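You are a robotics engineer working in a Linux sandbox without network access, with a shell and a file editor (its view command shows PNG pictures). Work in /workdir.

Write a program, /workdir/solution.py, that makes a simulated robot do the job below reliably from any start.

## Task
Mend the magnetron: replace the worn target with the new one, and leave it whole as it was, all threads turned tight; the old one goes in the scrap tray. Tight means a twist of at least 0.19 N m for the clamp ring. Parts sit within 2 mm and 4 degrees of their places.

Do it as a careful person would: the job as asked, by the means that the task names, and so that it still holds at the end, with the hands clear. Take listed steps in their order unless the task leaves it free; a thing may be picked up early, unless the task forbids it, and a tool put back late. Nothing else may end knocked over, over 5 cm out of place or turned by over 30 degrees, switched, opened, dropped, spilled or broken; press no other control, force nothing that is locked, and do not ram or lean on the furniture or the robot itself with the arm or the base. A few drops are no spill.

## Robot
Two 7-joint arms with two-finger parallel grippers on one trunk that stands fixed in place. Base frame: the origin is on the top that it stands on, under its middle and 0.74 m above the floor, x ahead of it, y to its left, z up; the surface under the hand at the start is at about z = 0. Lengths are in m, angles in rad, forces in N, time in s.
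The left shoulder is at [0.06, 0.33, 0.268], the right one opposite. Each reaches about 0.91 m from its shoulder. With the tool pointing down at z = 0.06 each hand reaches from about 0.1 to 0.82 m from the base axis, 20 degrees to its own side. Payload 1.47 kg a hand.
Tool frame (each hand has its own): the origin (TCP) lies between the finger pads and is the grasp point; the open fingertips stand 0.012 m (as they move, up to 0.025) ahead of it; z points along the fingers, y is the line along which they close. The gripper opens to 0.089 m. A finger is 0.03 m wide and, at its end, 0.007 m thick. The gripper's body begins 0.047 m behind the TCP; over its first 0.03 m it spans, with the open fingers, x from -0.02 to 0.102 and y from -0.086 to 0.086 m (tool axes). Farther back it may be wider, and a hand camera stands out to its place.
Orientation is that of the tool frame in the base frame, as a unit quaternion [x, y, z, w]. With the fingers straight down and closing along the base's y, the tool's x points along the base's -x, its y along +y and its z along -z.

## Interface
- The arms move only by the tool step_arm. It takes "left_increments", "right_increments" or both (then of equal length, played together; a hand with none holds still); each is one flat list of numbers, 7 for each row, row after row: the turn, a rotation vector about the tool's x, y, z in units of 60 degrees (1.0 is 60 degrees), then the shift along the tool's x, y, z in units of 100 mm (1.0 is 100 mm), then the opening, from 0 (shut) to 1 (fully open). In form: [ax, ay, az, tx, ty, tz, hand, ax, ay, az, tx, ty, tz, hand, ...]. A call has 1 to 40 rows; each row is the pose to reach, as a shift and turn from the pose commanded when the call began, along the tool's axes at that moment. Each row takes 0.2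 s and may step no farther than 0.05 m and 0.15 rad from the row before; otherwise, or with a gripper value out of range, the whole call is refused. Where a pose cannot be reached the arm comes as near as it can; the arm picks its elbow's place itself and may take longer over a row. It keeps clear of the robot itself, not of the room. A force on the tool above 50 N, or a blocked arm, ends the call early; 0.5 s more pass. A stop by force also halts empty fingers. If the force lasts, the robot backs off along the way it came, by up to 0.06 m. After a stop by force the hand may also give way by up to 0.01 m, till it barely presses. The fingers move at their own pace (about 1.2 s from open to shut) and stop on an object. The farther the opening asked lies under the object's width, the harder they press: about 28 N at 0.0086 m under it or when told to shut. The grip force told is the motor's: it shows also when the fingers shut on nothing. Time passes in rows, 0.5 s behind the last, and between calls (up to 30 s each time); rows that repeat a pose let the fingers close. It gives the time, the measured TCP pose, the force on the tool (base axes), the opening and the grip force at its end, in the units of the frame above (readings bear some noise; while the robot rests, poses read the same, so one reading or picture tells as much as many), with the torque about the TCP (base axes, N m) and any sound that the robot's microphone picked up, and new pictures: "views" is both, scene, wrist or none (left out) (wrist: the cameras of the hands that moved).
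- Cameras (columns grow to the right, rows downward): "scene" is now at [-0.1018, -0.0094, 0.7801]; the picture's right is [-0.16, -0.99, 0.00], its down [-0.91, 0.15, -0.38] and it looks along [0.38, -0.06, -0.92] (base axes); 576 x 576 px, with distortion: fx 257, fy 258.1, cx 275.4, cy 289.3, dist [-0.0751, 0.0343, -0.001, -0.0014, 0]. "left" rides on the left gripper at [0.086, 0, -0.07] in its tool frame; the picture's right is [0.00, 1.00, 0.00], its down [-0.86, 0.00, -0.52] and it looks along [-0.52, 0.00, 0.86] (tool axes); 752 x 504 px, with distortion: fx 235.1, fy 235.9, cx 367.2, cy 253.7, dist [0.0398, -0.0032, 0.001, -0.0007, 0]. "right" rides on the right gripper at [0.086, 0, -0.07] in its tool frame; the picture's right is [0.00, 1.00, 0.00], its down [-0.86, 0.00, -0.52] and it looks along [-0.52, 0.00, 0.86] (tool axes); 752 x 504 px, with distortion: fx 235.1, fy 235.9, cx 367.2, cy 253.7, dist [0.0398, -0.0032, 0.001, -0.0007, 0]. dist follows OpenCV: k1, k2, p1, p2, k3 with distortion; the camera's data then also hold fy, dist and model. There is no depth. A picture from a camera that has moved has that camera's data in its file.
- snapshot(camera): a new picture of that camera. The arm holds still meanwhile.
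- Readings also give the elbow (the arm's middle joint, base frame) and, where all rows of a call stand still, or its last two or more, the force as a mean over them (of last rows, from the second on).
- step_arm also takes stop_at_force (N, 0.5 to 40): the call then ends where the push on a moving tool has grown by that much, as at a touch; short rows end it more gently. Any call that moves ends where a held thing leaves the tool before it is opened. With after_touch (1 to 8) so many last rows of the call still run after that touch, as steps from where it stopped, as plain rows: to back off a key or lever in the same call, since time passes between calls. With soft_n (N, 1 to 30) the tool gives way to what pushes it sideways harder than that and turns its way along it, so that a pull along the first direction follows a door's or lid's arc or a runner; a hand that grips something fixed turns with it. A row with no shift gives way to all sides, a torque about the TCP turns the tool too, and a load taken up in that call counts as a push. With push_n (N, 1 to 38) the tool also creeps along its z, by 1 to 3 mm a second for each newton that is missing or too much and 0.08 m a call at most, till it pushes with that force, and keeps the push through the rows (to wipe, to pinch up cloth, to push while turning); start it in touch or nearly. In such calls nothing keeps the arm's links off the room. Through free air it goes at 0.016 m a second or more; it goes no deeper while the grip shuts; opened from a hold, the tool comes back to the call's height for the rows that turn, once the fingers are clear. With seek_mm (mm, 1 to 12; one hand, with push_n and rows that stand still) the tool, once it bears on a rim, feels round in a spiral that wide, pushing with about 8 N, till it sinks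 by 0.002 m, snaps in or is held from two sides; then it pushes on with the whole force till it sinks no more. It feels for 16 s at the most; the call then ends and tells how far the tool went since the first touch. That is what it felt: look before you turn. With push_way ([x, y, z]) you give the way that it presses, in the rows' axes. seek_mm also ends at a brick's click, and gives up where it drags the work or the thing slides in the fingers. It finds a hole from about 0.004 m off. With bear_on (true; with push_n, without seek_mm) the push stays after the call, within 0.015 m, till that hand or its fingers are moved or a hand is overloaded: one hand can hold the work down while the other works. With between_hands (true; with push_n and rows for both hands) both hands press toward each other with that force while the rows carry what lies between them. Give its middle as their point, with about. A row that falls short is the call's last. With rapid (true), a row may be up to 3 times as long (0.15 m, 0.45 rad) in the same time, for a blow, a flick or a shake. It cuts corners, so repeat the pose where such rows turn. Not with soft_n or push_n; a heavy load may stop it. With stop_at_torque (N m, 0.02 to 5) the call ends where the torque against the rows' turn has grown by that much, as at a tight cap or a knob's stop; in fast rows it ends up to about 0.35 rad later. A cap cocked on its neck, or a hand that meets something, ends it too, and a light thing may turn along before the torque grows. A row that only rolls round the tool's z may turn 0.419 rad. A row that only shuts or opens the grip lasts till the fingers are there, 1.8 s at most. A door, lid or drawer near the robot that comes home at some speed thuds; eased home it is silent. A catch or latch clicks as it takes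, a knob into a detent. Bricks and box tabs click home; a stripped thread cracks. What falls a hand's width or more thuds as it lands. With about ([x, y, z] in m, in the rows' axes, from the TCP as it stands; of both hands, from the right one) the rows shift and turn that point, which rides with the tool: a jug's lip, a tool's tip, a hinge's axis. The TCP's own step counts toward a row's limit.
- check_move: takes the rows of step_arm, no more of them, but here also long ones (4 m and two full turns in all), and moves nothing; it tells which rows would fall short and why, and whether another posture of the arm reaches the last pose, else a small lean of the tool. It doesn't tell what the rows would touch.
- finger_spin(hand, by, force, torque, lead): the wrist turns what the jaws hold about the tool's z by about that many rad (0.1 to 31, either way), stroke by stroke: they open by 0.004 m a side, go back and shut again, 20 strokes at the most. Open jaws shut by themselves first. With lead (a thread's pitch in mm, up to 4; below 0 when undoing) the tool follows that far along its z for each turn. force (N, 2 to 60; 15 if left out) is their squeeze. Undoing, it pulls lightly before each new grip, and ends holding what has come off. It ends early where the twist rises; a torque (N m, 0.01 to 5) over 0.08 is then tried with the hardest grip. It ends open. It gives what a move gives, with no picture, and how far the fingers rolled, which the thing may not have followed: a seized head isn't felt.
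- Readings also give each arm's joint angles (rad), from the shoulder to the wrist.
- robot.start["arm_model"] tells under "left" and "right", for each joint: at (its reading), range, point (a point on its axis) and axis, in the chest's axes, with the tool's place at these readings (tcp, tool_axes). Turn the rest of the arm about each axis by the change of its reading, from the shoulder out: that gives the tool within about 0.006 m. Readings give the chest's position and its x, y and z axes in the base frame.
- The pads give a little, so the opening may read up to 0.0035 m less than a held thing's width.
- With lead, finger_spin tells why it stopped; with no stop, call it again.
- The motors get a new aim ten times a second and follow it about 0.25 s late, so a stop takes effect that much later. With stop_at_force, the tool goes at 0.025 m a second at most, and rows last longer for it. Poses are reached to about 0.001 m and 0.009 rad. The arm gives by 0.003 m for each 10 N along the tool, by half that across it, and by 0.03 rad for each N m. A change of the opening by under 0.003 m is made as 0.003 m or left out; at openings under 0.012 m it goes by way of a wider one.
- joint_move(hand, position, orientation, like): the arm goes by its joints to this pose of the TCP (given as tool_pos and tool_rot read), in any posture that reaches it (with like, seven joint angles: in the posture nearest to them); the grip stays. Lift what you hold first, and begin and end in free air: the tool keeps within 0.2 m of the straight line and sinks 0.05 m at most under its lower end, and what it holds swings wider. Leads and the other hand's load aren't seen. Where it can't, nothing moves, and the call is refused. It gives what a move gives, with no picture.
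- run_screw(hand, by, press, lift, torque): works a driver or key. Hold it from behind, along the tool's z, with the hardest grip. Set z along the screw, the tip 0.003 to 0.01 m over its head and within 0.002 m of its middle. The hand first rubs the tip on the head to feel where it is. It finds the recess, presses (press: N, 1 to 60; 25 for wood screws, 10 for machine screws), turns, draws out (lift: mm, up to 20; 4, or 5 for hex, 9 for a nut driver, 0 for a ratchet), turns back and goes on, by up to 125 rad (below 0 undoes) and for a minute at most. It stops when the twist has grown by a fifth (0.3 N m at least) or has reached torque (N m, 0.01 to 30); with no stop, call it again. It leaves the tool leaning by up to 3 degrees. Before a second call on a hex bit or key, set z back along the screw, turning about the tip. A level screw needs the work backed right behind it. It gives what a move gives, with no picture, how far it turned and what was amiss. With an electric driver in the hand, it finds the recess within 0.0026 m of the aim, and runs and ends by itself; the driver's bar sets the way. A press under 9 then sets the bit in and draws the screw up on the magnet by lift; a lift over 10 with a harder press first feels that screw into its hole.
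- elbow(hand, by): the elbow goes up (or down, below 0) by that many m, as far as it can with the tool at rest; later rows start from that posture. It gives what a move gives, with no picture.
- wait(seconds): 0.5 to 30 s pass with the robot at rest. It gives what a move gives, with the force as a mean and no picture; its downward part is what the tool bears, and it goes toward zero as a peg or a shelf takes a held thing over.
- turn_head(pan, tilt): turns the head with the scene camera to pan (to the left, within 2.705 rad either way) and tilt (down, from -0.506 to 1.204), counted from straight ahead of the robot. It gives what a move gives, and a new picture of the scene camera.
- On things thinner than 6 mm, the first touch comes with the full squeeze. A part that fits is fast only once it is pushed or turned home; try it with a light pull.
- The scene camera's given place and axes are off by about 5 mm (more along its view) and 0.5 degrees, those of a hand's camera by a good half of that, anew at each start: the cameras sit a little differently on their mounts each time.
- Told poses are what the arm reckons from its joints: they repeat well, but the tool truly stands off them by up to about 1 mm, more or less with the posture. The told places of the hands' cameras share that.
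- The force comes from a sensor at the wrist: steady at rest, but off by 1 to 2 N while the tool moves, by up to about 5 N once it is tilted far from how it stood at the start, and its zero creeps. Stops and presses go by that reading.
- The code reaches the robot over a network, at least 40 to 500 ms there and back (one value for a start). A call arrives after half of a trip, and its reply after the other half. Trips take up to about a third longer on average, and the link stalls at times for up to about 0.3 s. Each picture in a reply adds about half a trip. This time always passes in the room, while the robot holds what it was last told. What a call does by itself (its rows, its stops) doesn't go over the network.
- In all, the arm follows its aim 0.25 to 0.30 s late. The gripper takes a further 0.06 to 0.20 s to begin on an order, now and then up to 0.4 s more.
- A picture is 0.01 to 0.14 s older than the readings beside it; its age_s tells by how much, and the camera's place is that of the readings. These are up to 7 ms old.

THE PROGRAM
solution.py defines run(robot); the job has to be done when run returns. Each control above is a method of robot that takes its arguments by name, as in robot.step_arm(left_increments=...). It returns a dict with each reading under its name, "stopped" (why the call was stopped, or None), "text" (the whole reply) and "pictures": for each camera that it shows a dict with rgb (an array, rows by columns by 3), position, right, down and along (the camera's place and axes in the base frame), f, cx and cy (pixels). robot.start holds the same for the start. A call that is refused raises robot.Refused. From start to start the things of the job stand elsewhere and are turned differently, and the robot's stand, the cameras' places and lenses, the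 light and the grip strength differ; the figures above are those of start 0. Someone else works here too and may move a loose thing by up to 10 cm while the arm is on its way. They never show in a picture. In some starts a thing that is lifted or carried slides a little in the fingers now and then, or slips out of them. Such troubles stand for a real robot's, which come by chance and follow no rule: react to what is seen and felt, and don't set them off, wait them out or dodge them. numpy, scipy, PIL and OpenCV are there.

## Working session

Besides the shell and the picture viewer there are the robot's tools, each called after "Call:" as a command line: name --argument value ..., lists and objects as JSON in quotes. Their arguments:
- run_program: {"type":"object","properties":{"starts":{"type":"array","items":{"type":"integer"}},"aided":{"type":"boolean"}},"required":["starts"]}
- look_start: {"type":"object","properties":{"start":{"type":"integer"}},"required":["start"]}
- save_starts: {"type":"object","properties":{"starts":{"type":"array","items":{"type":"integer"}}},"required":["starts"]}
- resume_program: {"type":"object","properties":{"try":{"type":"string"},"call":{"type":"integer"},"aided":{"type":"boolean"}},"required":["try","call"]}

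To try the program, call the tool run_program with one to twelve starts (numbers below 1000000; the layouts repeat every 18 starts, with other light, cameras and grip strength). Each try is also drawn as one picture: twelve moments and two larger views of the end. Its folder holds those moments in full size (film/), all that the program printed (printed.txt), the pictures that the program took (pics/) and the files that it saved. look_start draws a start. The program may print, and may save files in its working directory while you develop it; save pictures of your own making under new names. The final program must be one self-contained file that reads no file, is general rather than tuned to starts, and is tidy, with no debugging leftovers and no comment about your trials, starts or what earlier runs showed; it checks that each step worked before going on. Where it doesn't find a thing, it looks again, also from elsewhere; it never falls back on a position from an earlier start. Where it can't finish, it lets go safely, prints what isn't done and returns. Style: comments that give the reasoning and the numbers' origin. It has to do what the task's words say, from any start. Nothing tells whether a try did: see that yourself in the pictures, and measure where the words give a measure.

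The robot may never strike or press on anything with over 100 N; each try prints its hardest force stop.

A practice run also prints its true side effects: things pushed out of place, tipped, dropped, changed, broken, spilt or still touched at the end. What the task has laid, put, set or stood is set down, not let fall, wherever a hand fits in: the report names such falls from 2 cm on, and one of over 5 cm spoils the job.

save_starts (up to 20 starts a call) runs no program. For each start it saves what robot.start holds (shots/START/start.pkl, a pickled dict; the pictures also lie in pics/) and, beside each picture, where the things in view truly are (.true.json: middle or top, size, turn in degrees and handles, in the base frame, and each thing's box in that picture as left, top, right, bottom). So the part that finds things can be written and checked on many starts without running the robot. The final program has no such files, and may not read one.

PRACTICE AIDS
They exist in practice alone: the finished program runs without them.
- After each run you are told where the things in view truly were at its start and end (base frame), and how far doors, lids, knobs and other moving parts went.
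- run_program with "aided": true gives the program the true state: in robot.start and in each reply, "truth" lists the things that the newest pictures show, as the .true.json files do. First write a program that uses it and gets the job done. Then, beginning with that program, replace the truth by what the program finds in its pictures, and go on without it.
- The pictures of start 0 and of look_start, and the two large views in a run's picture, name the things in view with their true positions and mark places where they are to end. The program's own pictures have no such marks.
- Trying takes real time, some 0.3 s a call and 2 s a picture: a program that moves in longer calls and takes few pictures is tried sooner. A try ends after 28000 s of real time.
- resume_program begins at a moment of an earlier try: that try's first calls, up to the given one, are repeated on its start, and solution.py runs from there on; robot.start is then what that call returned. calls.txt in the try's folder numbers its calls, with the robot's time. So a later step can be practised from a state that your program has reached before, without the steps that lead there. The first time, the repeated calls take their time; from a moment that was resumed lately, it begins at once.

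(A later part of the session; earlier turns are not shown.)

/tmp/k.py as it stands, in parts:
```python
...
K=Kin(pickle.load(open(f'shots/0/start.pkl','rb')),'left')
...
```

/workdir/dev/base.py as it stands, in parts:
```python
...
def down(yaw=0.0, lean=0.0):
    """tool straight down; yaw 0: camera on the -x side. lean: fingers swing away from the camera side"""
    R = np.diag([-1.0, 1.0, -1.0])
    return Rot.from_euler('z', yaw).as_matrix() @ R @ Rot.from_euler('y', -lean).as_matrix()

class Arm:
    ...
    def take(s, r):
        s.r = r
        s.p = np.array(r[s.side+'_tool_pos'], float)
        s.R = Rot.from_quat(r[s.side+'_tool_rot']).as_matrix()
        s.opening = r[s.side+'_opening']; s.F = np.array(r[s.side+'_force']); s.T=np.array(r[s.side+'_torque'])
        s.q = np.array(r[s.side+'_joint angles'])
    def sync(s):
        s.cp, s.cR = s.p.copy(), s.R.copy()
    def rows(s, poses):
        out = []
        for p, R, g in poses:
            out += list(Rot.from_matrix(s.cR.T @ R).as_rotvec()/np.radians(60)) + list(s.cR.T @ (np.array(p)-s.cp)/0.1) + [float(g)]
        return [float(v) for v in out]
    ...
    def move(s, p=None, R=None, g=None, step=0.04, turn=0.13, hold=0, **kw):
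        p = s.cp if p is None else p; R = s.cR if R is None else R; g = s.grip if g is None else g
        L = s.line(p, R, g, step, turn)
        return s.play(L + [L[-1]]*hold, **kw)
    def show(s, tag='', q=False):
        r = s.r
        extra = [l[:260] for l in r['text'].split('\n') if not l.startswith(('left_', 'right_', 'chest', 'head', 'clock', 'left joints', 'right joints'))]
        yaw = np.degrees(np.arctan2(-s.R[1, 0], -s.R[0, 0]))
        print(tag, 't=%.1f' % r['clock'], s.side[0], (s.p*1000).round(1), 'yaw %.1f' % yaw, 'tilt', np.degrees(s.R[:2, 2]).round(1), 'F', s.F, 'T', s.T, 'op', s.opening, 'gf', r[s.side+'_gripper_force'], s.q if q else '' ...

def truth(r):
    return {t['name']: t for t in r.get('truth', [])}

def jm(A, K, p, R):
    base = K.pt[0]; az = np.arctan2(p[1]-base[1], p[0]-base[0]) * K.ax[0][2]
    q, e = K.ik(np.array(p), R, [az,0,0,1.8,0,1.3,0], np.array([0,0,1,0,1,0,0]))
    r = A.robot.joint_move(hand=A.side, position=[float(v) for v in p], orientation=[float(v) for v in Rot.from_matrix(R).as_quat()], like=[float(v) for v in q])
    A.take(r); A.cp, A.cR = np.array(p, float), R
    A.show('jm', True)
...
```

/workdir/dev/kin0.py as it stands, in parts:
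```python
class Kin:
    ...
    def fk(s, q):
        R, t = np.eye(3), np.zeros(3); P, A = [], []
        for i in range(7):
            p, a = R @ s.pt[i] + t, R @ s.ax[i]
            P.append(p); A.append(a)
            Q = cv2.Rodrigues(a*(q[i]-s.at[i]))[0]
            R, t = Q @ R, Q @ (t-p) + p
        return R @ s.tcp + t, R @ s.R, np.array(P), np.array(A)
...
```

Call:
run_program --starts '[0,1,2,10,20,21,22,23]' --aided true

```text
start 0: the program ran to its end; ended at 45 s after 25 calls; force stops 0; side effects: none; picture: runs/009_start0/film.png
truly, at the start (base frame, m): new target middle [0.273, -0.216, 0.023], turned -113.0 degrees; clamp ring middle [0.15, -0.1, 0.121], turned -90.0 degrees; ground shield middle [0.15, -0.1, 0.11], turned -90.0 degrees; worn target middle [0.15, -0.1, 0.123], turned -90.0 degrees; scrap top [0.19, 0.14, 0.004], turned -90.0 degrees; target rest middle [0.27, -0.215, 0.009], turned -113.0 degrees; leaflet middle [0.487, -0.003, 0.133], turned -85.0 degrees; scrap tray middle [0.19, 0.14, 0.011], turned -90.0 degrees
truly, at the end (base frame, m): new target middle [0.273, -0.216, 0.023], turned -113.0 degrees; clamp ring middle [0.15, -0.1, 0.121], turned -90.0 degrees; ground shield middle [0.15, -0.1, 0.11], turned -90.0 degrees; worn target middle [0.15, -0.1, 0.123], turned -90.0 degrees; scrap top [0.19, 0.14, 0.004], turned -90.0 degrees; target rest middle [0.27, -0.215, 0.009], turned -113.0 degrees; scrap tray middle [0.19, 0.14, 0.011], turned -90.0 degrees; leaflet middle [0.487, -0.003, 0.133], turned -85.0 degrees
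jm t=6.2 r [ 249.4 -620.2  400.3] yaw 122.9 tilt [-0.1  0.1] F [-0.1  0.2  0.2] T [-0.03  0.   -0.01] op 0.0887 gf 0.1 [-0.953 -0.408 -0.028  1.944 -0.01   1.609  0.017]
jm t=10.3 l [ 229.9 -100.6  379.9] yaw 135.0 tilt [-0.2  0.2] F [-0.1 -0.2  0. ] T [ 0.02 -0.02  0.01] op 0.0887 gf 0.1 [ 0.894 -0.037  0.293  1.644  0.01   1.536  0.4  ]
 t=12.2 l [ 149.7 -100.4  199.4] yaw 135.0 tilt [-0.1  0.1] F [-0.1  0.1  0.1] T [-0.01 -0.01  0.  ] op 0.0887 gf 0.0 [ 0.955 -0.07   0.403  2.197  0.031  1.014  0.555]
grip t=15.8 l [150.9 -99.  125. ] yaw 135.2 tilt [-0.   0.3] F [2.5 2.2 0.7] T [ 0.03  0.04 -0.05] op 0.058 gf 27.4 
pull [-0.1, -2.2, -1.5]
 t=19.6 l [150.4 -99.4 127.2] yaw 135.2 tilt [0.1 0.3] F [ 2.3  1.2 -1.5] T [ 0.04 -0.07  0.  ] op 0.058 gf 27.5  heard: pop
touch t=24.3 l [150.4 -99.5 125.7] yaw 135.2 tilt [0.  0.1] F [0.4 0.7 0. ] T [ 0.   -0.02  0.01] op 0.058 gf 27.0  stopped in row 14 (left hand): the force on the tool changed by as much as was asked; the commanded pose now lies on the row's line, as far along as the tool got
     ground shield: [0.15, -0.1, 0.111] -90.0 0;
top t=32.6 l [ 149.7 -100.6  160.2] yaw 134.7 tilt [-0.2 -0.2] F [-0.1 -0.1  0.5] T [ 0.02 -0.01  0.  ] op 0.04 gf 0.3  stopped in row 13 (left hand): the force on the tool changed by as much as was asked; the commanded pose now lies on the row's line, as far along as the tool got
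push [(2.4, 160.2), (4.6, 160.1), (6.8, 160.1), (8.7, 160.0), (10.9, 159.9), (12.2, 159.9), (14.6, 159.7), (12.4, 158.1)]
 t=43.1 l [ 150.3 -101.5  158.1] yaw 134.7 tilt [ 0.2 -0.1] F [-0.5  3.1 12.4] T [ 0.19 -0.04  0.  ] op 0.0412 gf 1.2  heard: snap
     ground shield: [0.15, -0.1, 0.11] -90.0 0;

start 1: the program crashed; ended at 46 s after 28 calls; force stops 0; side effects: none; picture: runs/009_start1/film.png
truly, at the start (base frame, m): new target middle [0.126, 0.045, 0.023], turned -64.0 degrees; clamp ring middle [0.15, 0.2, 0.121], turned -90.0 degrees; ground shield middle [0.15, 0.2, 0.11], turned -90.0 degrees; worn target middle [0.15, 0.2, 0.123], turned -90.0 degrees; scrap top [0.19, 0.44, 0.004], turned -90.0 degrees; leaflet middle [0.435, 0.263, 0.133], turned -77.0 degrees; scrap tray middle [0.19, 0.44, 0.011], turned -90.0 degrees
truly, at the end (base frame, m): new target middle [0.126, 0.045, 0.023], turned -64.0 degrees; clamp ring middle [0.15, 0.2, 0.121], turned -90.0 degrees; ground shield middle [0.15, 0.2, 0.11], turned -90.0 degrees; worn target middle [0.15, 0.2, 0.123], turned -90.0 degrees; scrap top [0.19, 0.44, 0.004], turned -90.0 degrees; leaflet middle [0.435, 0.263, 0.133], turned -77.0 degrees; target rest middle [0.124, 0.044, 0.009], turned -64.0 degrees; scrap tray middle [0.19, 0.44, 0.011], turned -90.0 degrees
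jm t=5.5 l [249.8 620.6 399.7] yaw -123.3 tilt [-0.1 -0.2] F [ 0.3 -0.4  0.2] T [0.06 0.04 0.01] op 0.0888 gf 0.0 [-0.927 -0.408 -0.047  1.944 -0.019  1.607  0.019]
jm t=9.6 r [229.6 200.5 379.5] yaw -135.1 tilt [ 0.1 -0.2] F [ 0.2  0.1 -0.1] T [-0.01  0.03  0.  ] op 0.0888 gf 0.1 [ 1.23   0.33   0.044  1.18  -0.016  1.635  0.487]
 t=10.6 r [211.6 200.  337.9] yaw -135.1 tilt [ 0.1 -0.2] F [0.  0.1 0. ] T [0. 0. 0.] op 0.0888 gf 0.0 [ 1.244  0.269  0.059  1.388 -0.017  1.489  0.518] right hand out of reach, approached as far as the arm can: row 2 (row 2: the arm would meet the other arm; short by 0.033 m and 0.0 rad)
grip t=13.8 r [211.7 200.2 338.3] yaw -135.1 tilt [ 0.1 -0.2] F [0.1 0.  0. ] T [0.01 0.02 0.01] op 0.0 gf 22.6 
pull [-0.3, -0.4, -0.4, -0.3, -0.3, -0.5, -0.2, -0.1, -0.2, -0.1, -0.1, -0.5, -0.2, -0.2, -0.1, -0.1]
 t=30.2 r [211.8 199.9 353.7] yaw -135.1 tilt [ 0.1 -0.2] F [ 0.1  0.2 -0.1] T [-0.02  0.02 -0.01] op 0.0 gf 22.8 
Traceback (most recent call last):
  File "solution.py", line 113, in run
    A.move(A.cp+[0,0,0.01]); r=A.move(M+[0,0,0.12],step=0.001,stop_at_force=5); A.show('touch')
                               ~~~~~~^^^^^^^^^^^^^^^^^^^^^^^^^^^^^^^^^^^^^^^^^
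  File "solution.py", line 47, in move
    return s.play(L + [L[-1]]*hold, **kw)
           ~~~~~~^^^^^^^^^^^^^^^^^^^^^^^^
  File "solution.py", line 37, in play
    r = s.robot.step_arm(**{s.side+'_increments': s.rows(part)}, **k)
Refused: row 1 steps farther than a row can; nothing moved

start 2: the program crashed; ended at 53 s after 28 calls; force stops 0; side effects: none; picture: runs/009_start2/film.png
truly, at the start (base frame, m): new target middle [0.219, -0.363, 0.023], turned -56.0 degrees; clamp ring middle [0.15, -0.2, 0.121], turned -90.0 degrees; ground shield middle [0.15, -0.2, 0.11], turned -90.0 degrees; worn target middle [0.15, -0.2, 0.123], turned -90.0 degrees; scrap top [0.19, 0.04, 0.004], turned -90.0 degrees; leaflet middle [0.476, -0.313, 0.133], turned -98.0 degrees; target rest middle [0.216, -0.365, 0.009], turned -56.0 degrees; scrap tray middle [0.19, 0.04, 0.011], turned -90.0 degrees
truly, at the end (base frame, m): new target middle [0.219, -0.363, 0.023], turned -56.0 degrees; clamp ring middle [0.15, -0.2, 0.121], turned -90.0 degrees; ground shield middle [0.15, -0.2, 0.11], turned -90.0 degrees; worn target middle [0.15, -0.2, 0.123], turned -90.0 degrees; scrap top [0.19, 0.04, 0.004], turned -90.0 degrees; target rest middle [0.216, -0.365, 0.009], turned -56.0 degrees; leaflet middle [0.476, -0.313, 0.133], turned -98.0 degrees; scrap tray middle [0.19, 0.04, 0.011], turned -90.0 degrees
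jm t=6.8 r [ 250.1 -619.8  400.1] yaw 123.2 tilt [0.1 0.1] F [ 0.   0.1 -0.1] T [-0.01  0.01  0.01] op 0.0888 gf 0.0 [-0.946 -0.41  -0.033  1.946 -0.012  1.607  0.014]
jm t=10.8 l [ 229.9 -200.5  379.7] yaw 135.0 tilt [0.  0.1] F [0.  0.  0.1] T [0.   0.   0.01] op 0.0888 gf 0.0 [ 1.243  0.33   0.026  1.178 -0.01   1.635  0.482]
 t=12.1 l [ 210.9 -199.9  336.9] yaw 135.0 tilt [0.1 0.2] F [ 0.2  0.  -0.2] T [0.01 0.04 0.01] op 0.0888 gf 0.1 [ 1.258  0.267  0.044  1.391 -0.012  1.487  0.515] left hand out of reach, approached as far as the arm can: row 2 (row 2: the arm would meet the other arm; short by 0.032 m and 0.0 rad)
grip t=15.8 l [ 211.2 -200.   337.3] yaw 135.0 tilt [0.  0.1] F [ 0.2  0.1 -0.2] T [0.   0.03 0.01] op 0.0 gf 23.0 
pull [-0.2, -0.3, -0.2, -0.3, -0.1, 0.0, 0.1, 0.0, -0.1, -0.1, 0.1, 0.0, 0.0, -0.4, -0.3, 0.0]
 t=35.5 l [ 211.3 -200.1  353.6] yaw 135.0 tilt [0.  0.1] F [0. 0. 0.] T [0.01 0.   0.  ] op 0.0 gf 22.1 
Traceback (most recent call last):
  File "solution.py", line 113, in run
    A.move(A.cp+[0,0,0.01]); r=A.move(M+[0,0,0.12],step=0.001,stop_at_force=5); A.show('touch')
                               ~~~~~~^^^^^^^^^^^^^^^^^^^^^^^^^^^^^^^^^^^^^^^^^
  File "solution.py", line 47, in move
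    return s.play(L + [L[-1]]*hold, **kw)
           ~~~~~~^^^^^^^^^^^^^^^^^^^^^^^^
  File "solution.py", line 37, in play
    r = s.robot.step_arm(**{s.side+'_increments': s.rows(part)}, **k)
Refused: row 1 steps farther than a row can; nothing moved

start 10: the program ran to its end; ended at 50 s after 26 calls; force stops 0; side effects: none; picture: runs/009_start10/film.png
truly, at the start (base frame, m): new target middle [0.097, -0.216, 0.023], turned -122.0 degrees; clamp ring middle [0.15, 0.0, 0.121], turned -90.0 degrees; ground shield middle [0.15, 0.0, 0.11], turned -90.0 degrees; worn target middle [0.15, 0.0, 0.123], turned -90.0 degrees; scrap top [0.19, 0.24, 0.004], turned -90.0 degrees; leaflet middle [0.492, -0.119, 0.133], turned -91.0 degrees; scrap tray middle [0.19, 0.24, 0.011], turned -90.0 degrees
truly, at the end (base frame, m): new target middle [0.097, -0.216, 0.023], turned -122.0 degrees; clamp ring middle [0.15, 0.0, 0.121], turned -90.0 degrees; ground shield middle [0.15, 0.0, 0.11], turned -90.0 degrees; worn target middle [0.15, 0.0, 0.123], turned -90.0 degrees; scrap top [0.19, 0.24, 0.004], turned -90.0 degrees; target rest middle [0.094, -0.214, 0.009], turned -122.0 degrees; scrap tray middle [0.19, 0.24, 0.011], turned -90.0 degrees; leaflet middle [0.492, -0.119, 0.133], turned -91.0 degrees
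jm t=6.2 r [ 249.8 -619.8  399.9] yaw 122.9 tilt [0.3 0.1] F [-0.2  0.   0. ] T [ 0.   -0.01 -0.01] op 0.0887 gf 0.0 [-0.949 -0.414 -0.033  1.95  -0.009  1.604  0.016]
jm t=10.3 l [229.7  -0.1 380.1] yaw 135.0 tilt [ 0.1 -0. ] F [ 0.1 -0.1  0.1] T [0.01 0.02 0.  ] op 0.0887 gf 0.0 [ 1.021 -0.347  0.059  1.953  0.019  1.534  0.291]
 t=12.5 l [149.4   0.3 199.6] yaw 135.0 tilt [ 0.1 -0. ] F [0.5 0.1 0.6] T [ 0.    0.08 -0.01] op 0.0887 gf 0.1 [ 1.107 -0.414  0.187  2.522  0.086  1.028  0.447]
grip t=16.2 l [149.8   0.7 124.8] yaw 135.0 tilt [ 0. -0.] F [ 0.4  0.5 -0.1] T [-0.04  0.05  0.01] op 0.058 gf 27.7 
pull [-1.9, -1.6]
 t=19.6 l [149.9  -0.3 127.5] yaw 135.0 tilt [0.1 0.1] F [ 0.1  3.2 -1.6] T [0.08 0.06 0.  ] op 0.058 gf 27.3  heard: pop
touch t=24.8 l [150.    0.  126.1] yaw 134.9 tilt [0.  0.1] F [ 0.2  0.  -1.9] T [-0.01  0.03  0.01] op 0.058 gf 27.2  stopped in row 16 (left hand): the force on the tool changed by as much as was asked; the commanded pose now lies on the row's line, as far along as the tool got
     ground shield: [0.15, 0.0, 0.111] -90.0 0;
top t=33.8 l [149.8  -0.5 160.1] yaw 134.9 tilt [0.  0.1] F [0.3 0.8 0.9] T [-0.09  0.06  0.01] op 0.0395 gf 0.1  stopped in row 12 (left hand): the force on the tool changed by as much as was asked; the commanded pose now lies on the row's line, as far along as the tool got
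push [(2.9, 160.0), (5.0, 160.0), (6.8, 160.0), (9.6, 159.8), (11.2, 159.8), (13.1, 159.7), (15.1, 159.5), (15.2, 159.5), (17.3, 159.4), (17.6, 159.4)]
 t=47.7 l [150.4  -1.2 159.4] yaw 135.2 tilt [ 0.3 -0.1] F [-1.   6.2 17.6] T [ 0.32 -0.1   0.02] op 0.0315 gf 0.0  heard: snap
     ground shield: [0.15, 0.0, 0.11] -90.0 0;

start 20: the program crashed; ended at 48 s after 28 calls; force stops 0; side effects: none; picture: runs/009_start20/film.png
truly, at the start (base frame, m): new target middle [0.219, -0.363, 0.023], turned -56.0 degrees; clamp ring middle [0.15, -0.2, 0.121], turned -90.0 degrees; ground shield middle [0.15, -0.2, 0.11], turned -90.0 degrees; worn target middle [0.15, -0.2, 0.123], turned -90.0 degrees; scrap top [0.19, 0.04, 0.004], turned -90.0 degrees; leaflet middle [0.476, -0.313, 0.133], turned -98.0 degrees; scrap tray middle [0.19, 0.04, 0.011], turned -90.0 degrees; target rest middle [0.216, -0.365, 0.009], turned -56.0 degrees
truly, at the end (base frame, m): new target middle [0.219, -0.363, 0.023], turned -56.0 degrees; clamp ring middle [0.15, -0.2, 0.121], turned -90.0 degrees; ground shield middle [0.15, -0.2, 0.11], turned -90.0 degrees; worn target middle [0.15, -0.2, 0.123], turned -90.0 degrees; scrap top [0.19, 0.04, 0.004], turned -90.0 degrees; target rest middle [0.216, -0.365, 0.009], turned -56.0 degrees; leaflet middle [0.476, -0.313, 0.133], turned -98.0 degrees; scrap tray middle [0.19, 0.04, 0.011], turned -90.0 degrees
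jm t=5.7 r [ 250.3 -620.2  400.2] yaw 123.1 tilt [ 0.2 -0.1] F [-0.1  0.1 -0.1] T [-0.03 -0.03 -0.01] op 0.0888 gf 0.0 [-0.948 -0.414 -0.033  1.95  -0.01   1.602  0.014]
jm t=9.6 l [ 230.2 -200.1  379.7] yaw 134.9 tilt [-0.  -0.1] F [ 0.  -0.1  0.3] T [0.01 0.01 0.  ] op 0.0888 gf 0.1 [ 1.241  0.325  0.024  1.189 -0.009  1.627  0.478]
 t=10.6 l [ 211.7 -200.1  338.3] yaw 134.8 tilt [-0.  -0.1] F [ 0.1 -0.1  0.2] T [0.02 0.01 0.  ] op 0.0888 gf 0.1 [ 1.257  0.264  0.042  1.395 -0.01   1.484  0.511] left hand out of reach, approached as far as the arm can: row 2 (row 2: the arm would meet the other arm; short by 0.033 m and 0.0 rad)
grip t=14.0 l [ 211.7 -200.1  338.2] yaw 134.9 tilt [-0.  -0.1] F [ 0.2 -0.1  0.3] T [0.02 0.04 0.  ] op 0.0 gf 21.5 
pull [0.0, 0.3, 0.4, 0.5, 0.5, 0.2, 0.5, 0.1, 0.2, 0.0, 0.1, 0.0, -0.1, -0.1, -0.4, 0.0]
 t=31.3 l [ 211.6 -200.1  354.3] yaw 134.9 tilt [-0.  -0.1] F [-0.2 -0.1  0. ] T [ 0.03 -0.02 -0.01] op 0.0 gf 21.2 
Traceback (most recent call last):
  File "solution.py", line 113, in run
    A.move(A.cp+[0,0,0.01]); r=A.move(M+[0,0,0.12],step=0.001,stop_at_force=5); A.show('touch')
                               ~~~~~~^^^^^^^^^^^^^^^^^^^^^^^^^^^^^^^^^^^^^^^^^
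  File "solution.py", line 47, in move
    return s.play(L + [L[-1]]*hold, **kw)
           ~~~~~~^^^^^^^^^^^^^^^^^^^^^^^^
  File "solution.py", line 37, in play
    r = s.robot.step_arm(**{s.side+'_increments': s.rows(part)}, **k)
Refused: row 1 steps farther than a row can; nothing moved

start 21: the program crashed; ended at 50 s after 28 calls; force stops 0; side effects: none; picture: runs/009_start21/film.png
truly, at the start (base frame, m): new target middle [0.21, 0.013, 0.023], turned -79.0 degrees; clamp ring middle [0.15, 0.2, 0.121], turned -90.0 degrees; ground shield middle [0.15, 0.2, 0.11], turned -90.0 degrees; worn target middle [0.15, 0.2, 0.123], turned -90.0 degrees; scrap top [0.19, 0.44, 0.004], turned -90.0 degrees; leaflet middle [0.443, 0.252, 0.133], turned -97.0 degrees; scrap tray middle [0.19, 0.44, 0.011], turned -90.0 degrees; vacuum fitting middle [0.552, 0.644, 0.02], turned -93.0 degrees; swab tub middle [0.548, 0.738, 0.069], turned -93.0 degrees; target rest middle [0.207, 0.012, 0.009], turned -79.0 degrees
truly, at the end (base frame, m): new target middle [0.21, 0.013, 0.023], turned -79.0 degrees; clamp ring middle [0.15, 0.2, 0.121], turned -90.0 degrees; ground shield middle [0.15, 0.2, 0.11], turned -90.0 degrees; worn target middle [0.15, 0.2, 0.123], turned -90.0 degrees; scrap top [0.19, 0.44, 0.004], turned -90.0 degrees; leaflet middle [0.443, 0.252, 0.133], turned -97.0 degrees; target rest middle [0.207, 0.012, 0.009], turned -79.0 degrees; scrap tray middle [0.19, 0.44, 0.011], turned -90.0 degrees
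jm t=6.2 l [250.1 619.6 399.7] yaw -122.9 tilt [0.1 0.1] F [ 0.   0.  -0.2] T [-0.01  0.    0.01] op 0.0887 gf 0.0 [-0.934 -0.414 -0.042  1.95  -0.016  1.604  0.024]
jm t=10.3 r [229.8 199.9 380.5] yaw -134.8 tilt [ 0.  -0.1] F [0.1 0.  0. ] T [0.01 0.   0.  ] op 0.0887 gf 0.1 [ 1.213  0.326  0.065  1.183 -0.023  1.634  0.485]
 t=11.5 r [210.6 199.7 337.1] yaw -134.7 tilt [ 0.2 -0.2] F [ 0.1 -0.1  0.2] T [ 0.01  0.01 -0.01] op 0.0887 gf 0.2 [ 1.227  0.265  0.082  1.395 -0.023  1.485  0.518] right hand out of reach, approached as far as the arm can: row 2 (row 2: the arm would meet the other arm; short by 0.032 m and 0.0 rad)
grip t=14.9 r [211.  199.6 337.5] yaw -135.0 tilt [ 0.  -0.1] F [ 0.  -0.1  0.2] T [0.02 0.   0.  ] op 0.0 gf 17.5 
pull [0.2, 0.3, 0.0, -0.4, -0.1, 0.2, -0.1, -0.1, -0.1, 0.0, -0.1, 0.0, 0.1, -0.2, 0.2, 0.2]
 t=33.2 r [210.7 199.8 353.3] yaw -135.0 tilt [ 0.  -0.1] F [-0.1 -0.3  0.2] T [ 0.03 -0.02 -0.01] op 0.0 gf 18.0 
Traceback (most recent call last):
  File "solution.py", line 113, in run
    A.move(A.cp+[0,0,0.01]); r=A.move(M+[0,0,0.12],step=0.001,stop_at_force=5); A.show('touch')
                               ~~~~~~^^^^^^^^^^^^^^^^^^^^^^^^^^^^^^^^^^^^^^^^^
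  File "solution.py", line 47, in move
    return s.play(L + [L[-1]]*hold, **kw)
           ~~~~~~^^^^^^^^^^^^^^^^^^^^^^^^
  File "solution.py", line 37, in play
    r = s.robot.step_arm(**{s.side+'_increments': s.rows(part)}, **k)
Refused: row 1 steps farther than a row can; nothing moved

start 22: the program crashed; ended at 51 s after 28 calls; force stops 0; side effects: none; picture: runs/009_start22/film.png
truly, at the start (base frame, m): new target middle [0.137, -0.037, 0.023], turned -70.0 degrees; clamp ring middle [0.15, 0.2, 0.121], turned -90.0 degrees; ground shield middle [0.15, 0.2, 0.11], turned -90.0 degrees; worn target middle [0.15, 0.2, 0.123], turned -90.0 degrees; scrap top [0.19, 0.44, 0.004], turned -90.0 degrees; leaflet middle [0.44, 0.212, 0.133], turned -75.0 degrees; scrap tray middle [0.19, 0.44, 0.011], turned -90.0 degrees
truly, at the end (base frame, m): new target middle [0.137, -0.037, 0.023], turned -70.0 degrees; clamp ring middle [0.15, 0.2, 0.121], turned -90.0 degrees; ground shield middle [0.15, 0.2, 0.11], turned -90.0 degrees; worn target middle [0.15, 0.2, 0.123], turned -90.0 degrees; scrap top [0.19, 0.44, 0.004], turned -90.0 degrees; leaflet middle [0.44, 0.212, 0.133], turned -75.0 degrees; scrap tray middle [0.19, 0.44, 0.011], turned -90.0 degrees; target rest middle [0.134, -0.038, 0.009], turned -70.0 degrees
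jm t=5.7 l [249.9 620.2 400. ] yaw -123.2 tilt [0.3 0. ] F [ 0.  -0.1  0.3] T [0.02 0.01 0.  ] op 0.0889 gf 0.1 [-0.935 -0.412 -0.044  1.948 -0.014  1.604  0.017]
jm t=9.8 r [230.4 199.9 379.5] yaw -135.0 tilt [ 0.  -0.1] F [0.5 0.7 0.5] T [-0.1   0.08  0.  ] op 0.0889 gf 0.0 [ 1.213  0.326  0.063  1.187 -0.023  1.63   0.487]
 t=11.0 r [211.3 199.6 338.1] yaw -135.0 tilt [ 0.  -0.1] F [0.6 0.  0. ] T [0.  0.1 0. ] op 0.0889 gf 0.2 [ 1.229  0.265  0.08   1.391 -0.023  1.487  0.52 ] right hand out of reach, approached as far as the arm can: row 2 (row 2: the arm would meet the other arm; short by 0.033 m and 0.0 rad)
grip t=14.8 r [211.6 199.8 338.6] yaw -135.0 tilt [ 0.  -0.1] F [ 0.5 -0.1  0. ] T [0.02 0.08 0.  ] op 0.0 gf 22.8 
pull [0.1, 0.1, 0.1, 0.1, -0.2, 0.1, 0.4, 0.2, 0.1, 0.2, 0.2, 0.2, -0.1, -0.3, 0.0, 0.2]
 t=33.8 r [211.5 200.1 354.3] yaw -135.0 tilt [ 0.  -0.1] F [ 0.  -0.2  0.2] T [ 0.02 -0.01  0.  ] op 0.0 gf 22.6 
Traceback (most recent call last):
  File "solution.py", line 113, in run
    A.move(A.cp+[0,0,0.01]); r=A.move(M+[0,0,0.12],step=0.001,stop_at_force=5); A.show('touch')
                               ~~~~~~^^^^^^^^^^^^^^^^^^^^^^^^^^^^^^^^^^^^^^^^^
  File "solution.py", line 47, in move
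    return s.play(L + [L[-1]]*hold, **kw)
           ~~~~~~^^^^^^^^^^^^^^^^^^^^^^^^
  File "solution.py", line 37, in play
    r = s.robot.step_arm(**{s.side+'_increments': s.rows(part)}, **k)
Refused: row 1 steps farther than a row can; nothing moved

start 23: the program crashed; ended at 49 s after 28 calls; force stops 0; side effects: none; picture: runs/009_start23/film.png
truly, at the start (base frame, m): new target middle [0.212, -0.032, 0.023], turned -84.0 degrees; clamp ring middle [0.15, 0.2, 0.121], turned -90.0 degrees; ground shield middle [0.15, 0.2, 0.11], turned -90.0 degrees; worn target middle [0.15, 0.2, 0.123], turned -90.0 degrees; scrap top [0.19, 0.44, 0.004], turned -90.0 degrees; leaflet middle [0.439, 0.276, 0.133], turned -76.0 degrees; scrap tray middle [0.19, 0.44, 0.011], turned -90.0 degrees; target rest middle [0.209, -0.032, 0.009], turned -84.0 degrees
truly, at the end (base frame, m): new target middle [0.212, -0.032, 0.023], turned -84.0 degrees; clamp ring middle [0.15, 0.2, 0.121], turned -90.0 degrees; ground shield middle [0.15, 0.2, 0.11], turned -90.0 degrees; worn target middle [0.15, 0.2, 0.123], turned -90.0 degrees; scrap top [0.19, 0.44, 0.004], turned -90.0 degrees; leaflet middle [0.439, 0.276, 0.133], turned -76.0 degrees; target rest middle [0.209, -0.032, 0.009], turned -84.0 degrees; scrap tray middle [0.19, 0.44, 0.011], turned -90.0 degrees
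jm t=6.3 l [250.2 620.2 399.4] yaw -122.9 tilt [0.1 0.1] F [-0.5 -0.1 -0.4] T [ 0.03 -0.08  0.  ] op 0.0888 gf 0.1 [-0.942 -0.414 -0.037  1.951 -0.014  1.6    0.019]
jm t=10.4 r [230.  200.1 380. ] yaw -135.0 tilt [ 0.  -0.1] F [0.1 0.1 0. ] T [0.   0.02 0.  ] op 0.0888 gf 0.0 [ 1.197  0.328  0.086  1.182 -0.03   1.634  0.492]
 t=11.6 r [211.7 199.6 338.2] yaw -135.0 tilt [-0.1 -0.1] F [ 0.  -0.3  0. ] T [ 0.05 -0.01  0.  ] op 0.0888 gf 0.1 [ 1.21   0.267  0.101  1.389 -0.028  1.489  0.524] right hand out of reach, approached as far as the arm can: row 2 (row 2: the arm would meet the other arm; short by 0.033 m and 0.0 rad)
grip t=15.0 r [212.  199.9 338.4] yaw -135.0 tilt [ 0.  -0.1] F [ 0.1 -0.2  0.2] T [0.04 0.02 0.  ] op 0.0 gf 21.2 
pull [0.0, -0.6, 0.1, 0.0, 0.0, -0.1, 0.1, -0.2, -0.1, -0.2, -0.1, -0.1, 0.1, 0.2, -0.2, 0.1]
 t=32.6 r [211.6 200.  354.2] yaw -135.0 tilt [ 0.  -0.1] F [-0.2  0.2  0.1] T [-0.03 -0.02  0.  ] op 0.0 gf 20.7 
Traceback (most recent call last):
  File "solution.py", line 113, in run
    A.move(A.cp+[0,0,0.01]); r=A.move(M+[0,0,0.12],step=0.001,stop_at_force=5); A.show('touch')
                               ~~~~~~^^^^^^^^^^^^^^^^^^^^^^^^^^^^^^^^^^^^^^^^^
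  File "solution.py", line 47, in move
    return s.play(L + [L[-1]]*hold, **kw)
           ~~~~~~^^^^^^^^^^^^^^^^^^^^^^^^
  File "solution.py", line 37, in play
    r = s.robot.step_arm(**{s.side+'_increments': s.rows(part)}, **k)
Refused: row 1 steps farther than a row can; nothing moved
```

```bash
cd /workdir; cat >> dev/base.py <<'EOF'
_log = open('log.txt', 'w')
import builtins
def print(*a, **k):
    builtins.print(*a, file=_log, flush=True)
EOF
cat > dev/e9.py <<'EOF'
import re
def jq(A,K,q):
    p,R,_,_=K.fk(np.array(q,float))
    r = A.robot.joint_move(hand=A.side, position=[float(v) for v in p], orientation=[float(v) for v in Rot.from_matrix(R).as_quat()], like=[float(v) for v in q])
    A.take(r); A.sync(); A.show('jq',True)
def chk(A,poses):
    r=A.robot.check_move(**{A.side+'_increments':A.rows(poses)})
    return r
def run(robot):
    T=truth(robot.start); M=np.array(T['ground shield']['centre']); M[2]=0
    main='left' if M[1]<0.05 else 'right'; other='right' if main=='left' else 'left'
    A=Arm(robot,main); B=Arm(robot,other); K=Kin(robot.start,main); KB=Kin(robot.start,other)
    W=lambda w: w/0.0887; sg=1 if main=='left' else -1; Y=lambda a: down(np.radians(sg*a))
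    B.move(B.cp*[1,1,0]+[0,0,0.42]); A.move(A.cp*[1,1,0]+[0,0,0.42])
    jm(B,KB,[0.25,-sg*0.62,0.40],Y(123))
    jm(A,K,M+[0.1,sg*0.1,0.38],Y(135))
    r=chk(A,[(M+[0,0,0.12],Y(135),0.7)]); print({k:v for k,v in r.items() if k!='pictures'})
    r=chk(A,[(M+[0.1,sg*0.1,0.3],Y(135),0.7)]); print({k:v for k,v in r.items() if k!='pictures'})
    for q in ([-1.57,0,0,1.6,0,1.54,0],[-2.18,0,0,1.6,0,1.54,0],[-2.18,0.5,0,1.1,0,1.54,0]):
        try: jq(B,KB,q)
        except robot.Refused as e: print('ref',e); continue
        for z in (0.2,0.125):
          out=[]
          for a in range(0,331,30):
            r=chk(A,[(M+[0.1,sg*0.1,0.2],Y((135+a)/2),0.7),(M+[0.1,sg*0.1,0.2],Y(a),0.7),(M+[0,0,0.2],Y(a),0.7),(M+[0,0,z],Y(a),0.7)])
            t=r['text']; m=re.findall(r'row (\d+): ([^;]*); short by ([\d.]+)',t)
            out.append((a,[(x[0],x[1][-14:],x[2]) for x in m][-1:] if m else 'ok'))
          print(z,out)
EOF
cat dev/base.py dev/kin0.py dev/e9.py > solution.py
```

```text
(no output)
```

Call:
run_program --starts '[1]' --aided true

```text
start 1: the program ran to its end; ended at 24 s after 81 calls; force stops 0; side effects: none; picture: runs/010_start1/film.png
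truly, at the start (base frame, m): new target middle [0.126, 0.045, 0.023], turned -64.0 degrees; clamp ring middle [0.15, 0.2, 0.121], turned -90.0 degrees; ground shield middle [0.15, 0.2, 0.11], turned -90.0 degrees; worn target middle [0.15, 0.2, 0.123], turned -90.0 degrees; scrap top [0.19, 0.44, 0.004], turned -90.0 degrees; leaflet middle [0.435, 0.263, 0.133], turned -77.0 degrees; scrap tray middle [0.19, 0.44, 0.011], turned -90.0 degrees
truly, at the end (base frame, m): new target middle [0.126, 0.045, 0.023], turned -64.0 degrees; clamp ring middle [0.15, 0.2, 0.121], turned -90.0 degrees; ground shield middle [0.15, 0.2, 0.11], turned -90.0 degrees; worn target middle [0.15, 0.2, 0.123], turned -90.0 degrees; scrap top [0.19, 0.44, 0.004], turned -90.0 degrees; leaflet middle [0.435, 0.263, 0.133], turned -77.0 degrees; target rest middle [0.124, 0.044, 0.009], turned -64.0 degrees
```

```bash
cd /workdir; ls runs/010*; cat runs/010_start1/log.txt | cut -c1-900
```

```text
calls.txt
film
film.png
log.txt
pics
printed.txt
solution.py
jm t=5.5 l [249.8 620.1 399.9] yaw -123.0 tilt [-0.2  0. ] F [ 0.1 -0.2  0.4] T [0.   0.   0.01] op 0.0888 gf 0.0 [-0.944 -0.412 -0.031  1.948 -0.017  1.606  0.021]
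jm t=9.4 r [249.6  99.8 380.1] yaw -134.8 tilt [ 0.3 -0. ] F [ 0.1  0.  -0.1] T [0.   0.02 0.  ] op 0.0888 gf 0.1 [ 0.909 -0.014  0.244  1.62  -0.002  1.534  0.367]
{'stopped': None, 'text': 'right hand would fall short: row 1 (row 1: the arm would meet the other arm; short by 0.151 m and 0.0 rad; no clear posture reaches the last pose from here; it does with the tool turned by [0.192, 0.192, 0.0] rad about the base axes)', 'right hand would fall short': 'row 1 (row 1: the arm would meet the other arm; short by 0.151 m and 0.0 rad; no clear posture reaches the last pose from here; it does with the tool turned by [0.192, 0.192, 0.0] rad about the base axes)', 'truth': [{'name': 'new target', 'centre': [0.126, 0.045, 0.023], 'size': [0.038, 0.038, 0.01], 'yaw': -64.0, 'tilt': 0, 'foot_top_z': [0.018, 0.028]}, {'name': 'clamp ring', 'centre': [0.15, 0.2, 0.121], 'size': [0.049, 0.049, 0.018], 'yaw': -90.0, 'tilt': 0, 'foot_top_z': [0.112, 0.13]}, {'name': 'ground shield', 'centre': [0.15, 0.2, 0.11], 'size': [0.058, 0.058, 0.05], 'yaw': -90.0, 'tilt': 
{'stopped': None, 'text': 'every row is in reach', 'every row is in reach': '', 'truth': [{'name': 'new target', 'centre': [0.126, 0.045, 0.023], 'size': [0.038, 0.038, 0.01], 'yaw': -64.0, 'tilt': 0, 'foot_top_z': [0.018, 0.028]}, {'name': 'clamp ring', 'centre': [0.15, 0.2, 0.121], 'size': [0.049, 0.049, 0.018], 'yaw': -90.0, 'tilt': 0, 'foot_top_z': [0.112, 0.13]}, {'name': 'ground shield', 'centre': [0.15, 0.2, 0.11], 'size': [0.058, 0.058, 0.05], 'yaw': -90.0, 'tilt': 0, 'foot_top_z': [0.085, 0.135]}, {'name': 'worn target', 'centre': [0.15, 0.2, 0.123], 'size': [0.038, 0.038, 0.01], 'yaw': -90.0, 'tilt': 0, 'foot_top_z': [0.118, 0.128]}, {'name': 'scrap', 'top': [0.19, 0.44, 0.004], 'size': [0.124, 0.094], 'yaw': -90.0},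 {'name': 'leaflet', 'centre': [0.435, 0.263, 0.133], 'size': [0.42, 0.193, 0.265], 'yaw': -77.0, 'tilt': 0, 'foot_top_z': [0.0, 0.265]}, {'name': 'target rest', 'c
jq t=12.0 l [ 61.8 802.9 381.9] yaw -90.2 tilt [0. 0.] F [-0.1  0.  -0.1] T [ 0.   -0.02  0.  ] op 0.0888 gf 0.0 [-1.517  0.    -0.049  1.599  0.     1.543  0.   ]
0.2 [(0, [('3', ' the other arm', '0.012')]), (30, 'ok'), (60, [('3', ' the other arm', '0.034')]), (90, [('3', ' the other arm', '0.038')]), (120, 'ok'), (150, [('3', ' the other arm', '0.012')]), (180, [('3', ' the other arm', '0.012')]), (210, 'ok'), (240, 'ok'), (270, 'ok'), (300, 'ok'), (330, [('3', ' the other arm', '0.012')])]
0.125 [(0, [('3', ' the other arm', '0.012')]), (30, [('4', ' the other arm', '0.073')]), (60, [('3', ' the other arm', '0.034')]), (90, [('3', ' the other arm', '0.038')]), (120, 'ok'), (150, [('3', ' the other arm', '0.012')]), (180, [('3', ' the other arm', '0.012')]), (210, 'ok'), (240, 'ok'), (270, 'ok'), (300, 'ok'), (330, [('3', ' the other arm', '0.012')])]
jq t=16.7 l [-209.9  719.4  382.3] yaw -55.2 tilt [-0.1 -0.2] F [ 0.1 -0.1 -0.1] T [ 0.02  0.01 -0.01] op 0.0888 gf 0.0 [-1.765  0.005 -0.414  1.592 -0.002  1.546  0.   ]
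0.2 [(0, 'ok'), (30, [('3', ' the other arm', '0.006')]), (60, [('3', ' the other arm', '0.027')]), (90, [('3', ' the other arm', '0.019')]), (120, 'ok'), (150, 'ok'), (180, 'ok'), (210, 'ok'), (240, 'ok'), (270, 'ok'), (300, 'ok'), (330, 'ok')]
0.125 [(0, 'ok'), (30, [('3', ' the other arm', '0.006')]), (60, [('3', ' the other arm', '0.027')]), (90, [('3', ' the other arm', '0.019')]), (120, 'ok'), (150, 'ok'), (180, 'ok'), (210, 'ok'), (240, 'ok'), (270, 'ok'), (300, 'ok'), (330, 'ok')]
jq t=21.5 l [-286.4  828.   321.2] yaw -54.9 tilt [-0.3  0. ] F [0.1 0.1 0.1] T [-0.01  0.02 -0.01] op 0.0888 gf 0.0 [-2.142  0.494 -0.054  1.11   0.023  1.534 -0.009]
0.2 [(0, 'ok'), (30, [('3', ' the other arm', '0.013')]), (60, [('3', ' the other arm', '0.018')]), (90, 'ok'), (120, 'ok'), (150, 'ok'), (180, 'ok'), (210, 'ok'), (240, 'ok'), (270, 'ok'), (300, 'ok'), (330, 'ok')]
0.125 [(0, 'ok'), (30, [('3', ' the other arm', '0.013')]), (60, [('3', ' the other arm', '0.018')]), (90, [('4', ' the other arm', '0.075')]), (120, 'ok'), (150, 'ok'), (180, 'ok'), (210, 'ok'), (240, 'ok'), (270, 'ok'), (300, 'ok'), (330, 'ok')]
```

```bash
cd /workdir; cat >> dev/base.py <<'EOF'
import re
def jq(A,K,q):
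    p,R,_,_=K.fk(np.array(q,float))
    r = A.robot.joint_move(hand=A.side, position=[float(v) for v in p], orientation=[float(v) for v in Rot.from_matrix(R).as_quat()], like=[float(v) for v in q])
    A.take(r); A.sync(); A.show('jq',True)
def chk(A,poses):
    t=A.robot.check_move(**{A.side+'_increments':A.rows(poses)})['text']
    if 'every row' in t: return 'ok'
    m=re.findall(r'row (\d+): ([^;]*); short by ([\d.]+)',t)
    why=m[0][1].replace('the arm would meet ','').replace(' at its end (1 is at the shoulder)','').replace('the ','').replace(' ','')[:10]
    return m[0][0]+why+('/P' if 'another posture' in t and 'no clear' not in t else '')+('/L' if 'turned by' in t else '')
EOF
cat > dev/e10.py <<'EOF'
def run(robot):
    A=Arm(robot,'left'); B=Arm(robot,'right'); K=Kin(robot.start,'left'); KB=Kin(robot.start,'right')
    B.move(B.cp*[1,1,0]+[0,0,0.42]); A.move(A.cp*[1,1,0]+[0,0,0.42])
    jq(A,K,[0,-0.5,0,1.9,0,1.74,0]); jq(A,K,[-1.0,-0.5,0,1.9,0,1.74,0])
    jq(B,KB,[0,-0.5,0,1.9,0,1.74,0])
    base=np.array([0.06,-0.33,0])
    print('near arm')
    for r_ in (0.12,0.14,0.16,0.18,0.21):
      for az in (0,70):
        out=[]
        u=np.array([np.cos(np.radians(az)),np.sin(np.radians(az)),0])
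        for lean in (0,0.2,0.4):
          for dy in (0,60):
            R=Rot.from_rotvec(lean*np.cross([0,0,-1],-u)).as_matrix()@down(np.radians(180+az+dy))
            out.append(chk(B,[(base+0.3*u+[0,0,0.16],R,0.6),(base+r_*u+[0,0,0.10],R,0.6),(base+r_*u+[0,0,0.03],R,0.6)]))
        print(r_,az,out)
    print(robot.check_move(right_increments=B.rows([(base+[0.16,0,0.03],down(np.pi),0.6)]))['text'])
    print(robot.check_move(right_increments=B.rows([(base+[0.12,0,0.03],down(np.pi),0.6)]))['text'])
    jq(B,KB,[-1.1,-0.3,0,1.9,0,1.54,0]); jq(B,KB,[-2.18,0.2,0,1.5,0,1.44,0])
    jm(A,K,[0.3,0.1,0.38],down(np.radians(135)))
    print('far arm')
    for p in ([0.097,-0.216],[0.14,-0.216],[0.12,-0.15],[0.219,-0.363],[0.242,-0.345],[0.126,0.045],[0.137,-0.037],[0.1,0.0]):
      for lean in (0,0.2,-0.2,0.4):
        out=[]
        for a in (90,120,150,180,210,240,270):
            R=down(np.radians(a),lean)
            out.append(chk(A,[([0.27,-0.1,0.2],R,0.6),(np.r_[p,0.12],R,0.6),(np.r_[p,0.04],R,0.6)]))
        print(p,lean,*out)
        if out.count('ok')>1: break
EOF
cat dev/base.py dev/kin0.py dev/e10.py > solution.py
```

```text
(no output)
```

Call:
run_program --starts '[10]'

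```text
start 10: the program ran to its end; ended at 64 s after 140 calls; force stops 0; side effects: none; picture: runs/011_start10/film.png
truly, at the start (base frame, m): new target middle [0.097, -0.216, 0.023], turned -122.0 degrees; clamp ring middle [0.15, 0.0, 0.121], turned -90.0 degrees; ground shield middle [0.15, 0.0, 0.11], turned -90.0 degrees; worn target middle [0.15, 0.0, 0.123], turned -90.0 degrees; scrap top [0.19, 0.24, 0.004], turned -90.0 degrees; leaflet middle [0.492, -0.119, 0.133], turned -91.0 degrees; scrap tray middle [0.19, 0.24, 0.011], turned -90.0 degrees
truly, at the end (base frame, m): new target middle [0.097, -0.216, 0.023], turned -122.0 degrees; clamp ring middle [0.15, 0.0, 0.121], turned -90.0 degrees; ground shield middle [0.15, 0.0, 0.11], turned -90.0 degrees; worn target middle [0.15, 0.0, 0.123], turned -90.0 degrees; scrap top [0.19, 0.24, 0.004], turned -90.0 degrees; leaflet middle [0.492, -0.119, 0.133], turned -91.0 degrees; scrap tray middle [0.19, 0.24, 0.011], turned -90.0 degrees
```

```bash
cd /workdir; cat runs/011_start10/log.txt | sed 's/tilt.*gf//' | cut -c1-400
```

```text
jq t=6.2 l [366.  329.4 438.5] yaw -179.8  0.2 [ 0.012 -0.503 -0.009  1.901 -0.002  1.74   0.009]
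jq t=8.4 l [225.1 588.1 438.1] yaw -122.6  0.0 [-1.021 -0.497  0.01   1.899  0.01   1.742 -0.009]
jq t=12.1 r [ 366.2 -329.5  438.3] yaw -179.9  0.0 [ 0.014 -0.503 -0.01   1.902 -0.002  1.738  0.003]
near arm
0.12 0 ['2joint2,4/L', '2joint2,4', "3robot'sbod/P", "2robot'sbod", 'ok', "2robot'sbod"]
0.12 70 ['2joint2,4/P', '2joint2,4/L', '3joint4/P', "3robot'sbod/L", 'ok', "3robot'sbod/L"]
0.14 0 ['3joint2,4/P', '3joint2,4/L', 'ok', 'ok', 'ok', 'ok']
0.14 70 ['3joint2,4/P', '3joint2,4/P', 'ok', 'ok', 'ok', 'ok']
0.16 0 ['3joint2,4/P', '3joint2,4/P', 'ok', 'ok', 'ok', 'ok']
0.16 70 ['3joint2,4/P', '3joint2,4/P', 'ok', 'ok', 'ok', 'ok']
0.18 0 ['ok', 'ok', 'ok', 'ok', 'ok', 'ok']
0.18 70 ['ok', 'ok', 'ok', 'ok', 'ok', 'ok']
0.21 0 ['ok', 'ok', 'ok', 'ok', 'ok', 'ok']
0.21 70 ['ok', 'ok', 'ok', 'ok', 'ok', 'ok']
right hand would fall short: row 1 (row 1: joint 2, 4 at its end (1 is at the shoulder); short by 0.025 m and 0.0 rad; another posture of the arm reaches the last pose)
right hand would fall short: row 1 (row 1: joint 2, 4 at its end (1 is at the shoulder); short by 0.066 m and 0.0 rad; no clear posture reaches the last pose from here; it does with the tool turned by [0.0, 0.262, 0.0] rad about the base axes)
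jq t=35.4 r [ 235.3 -671.8  384.5] yaw 117.1  0.1 [-1.124 -0.304  0.021  1.904  0.007  1.536 -0.003]
jq t=38.4 r [-245.2 -769.7  331.1] yaw 55.2  0.0 [-2.11   0.197 -0.079  1.504  0.021  1.436 -0.012]
jm t=41.4 l [299.6  99.6 379.4] yaw 135.1  0.0 [ 0.737 -0.476  0.023  2.058  0.007  1.557 -0.026]
far arm
[0.097, -0.216] 0 2otherarm/L 3robot'sbod/L 2otherarm 2otherarm 3robot'sbod/L 2otherarm/P 2otherarm/P
[0.097, -0.216] 0.2 2otherarm 2otherarm/L 2otherarm 2otherarm ok ok ok
[0.14, -0.216] 0 3robot'sbod/L 2otherarm/P 2otherarm/L 3robot'sbod/L ok ok ok
[0.12, -0.15] 0 ok ok ok ok ok ok ok
[0.219, -0.363] 0 2otherarm/L 2otherarm/L 2otherarm/L 2otherarm/L 2otherarm/L 2otherarm/L 2otherarm/L
[0.219, -0.363] 0.2 2armisstret 2armisstret/L 2armisstret/L 2armisstret/P ok ok 2otherarm/L
[0.242, -0.345] 0 ok ok ok ok ok ok ok
[0.126, 0.045] 0 ok ok ok ok ok ok ok
[0.137, -0.037] 0 ok ok ok ok ok ok ok
[0.1, 0.0] 0 3robot'sbod/L 3robot'sbod/L ok ok ok 3robot'sbod/L 3robot'sbod/L
```

```bash
cd /workdir; cat > dev/crops.py <<'EOF'
import json,cv2,numpy as np
tiles=[]
for name in ('new target','ground shield'):
  n=0
  for s in range(18):
    for c in ('left','right','scene'):
        if c=='scene' and s%3: continue
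        T={t['name']:t for t in json.load(open(f'shots/{s}/pics/000_{c}.true.json'))['things']}
        if name in T and 'box' in T[name]:
            b=T[name]['box']; im=cv2.imread(f'shots/{s}/pics/000_{c}.png'); cx,cy=(b[0]+b[2])//2,(b[1]+b[3])//2
            h=int(max(b[2]-b[0],b[3]-b[1])*0.8)
            t=cv2.resize(cv2.getRectSubPix(im,(2*h,2*h),(cx,cy)),(90,90),interpolation=cv2.INTER_CUBIC); cv2.putText(t,f'{s}{c[0]}',(0,10),0,0.4,(0,255,0)); tiles.append(t)
tiles=tiles[:60]
while len(tiles)%12: tiles.append(tiles[0]*0)
cv2.imwrite('/tmp/a.png',np.vstack([np.hstack(tiles[i:i+12]) for i in range(0,len(tiles),12)]))
EOF
python3 dev/crops.py
```

```text
(no output)
```

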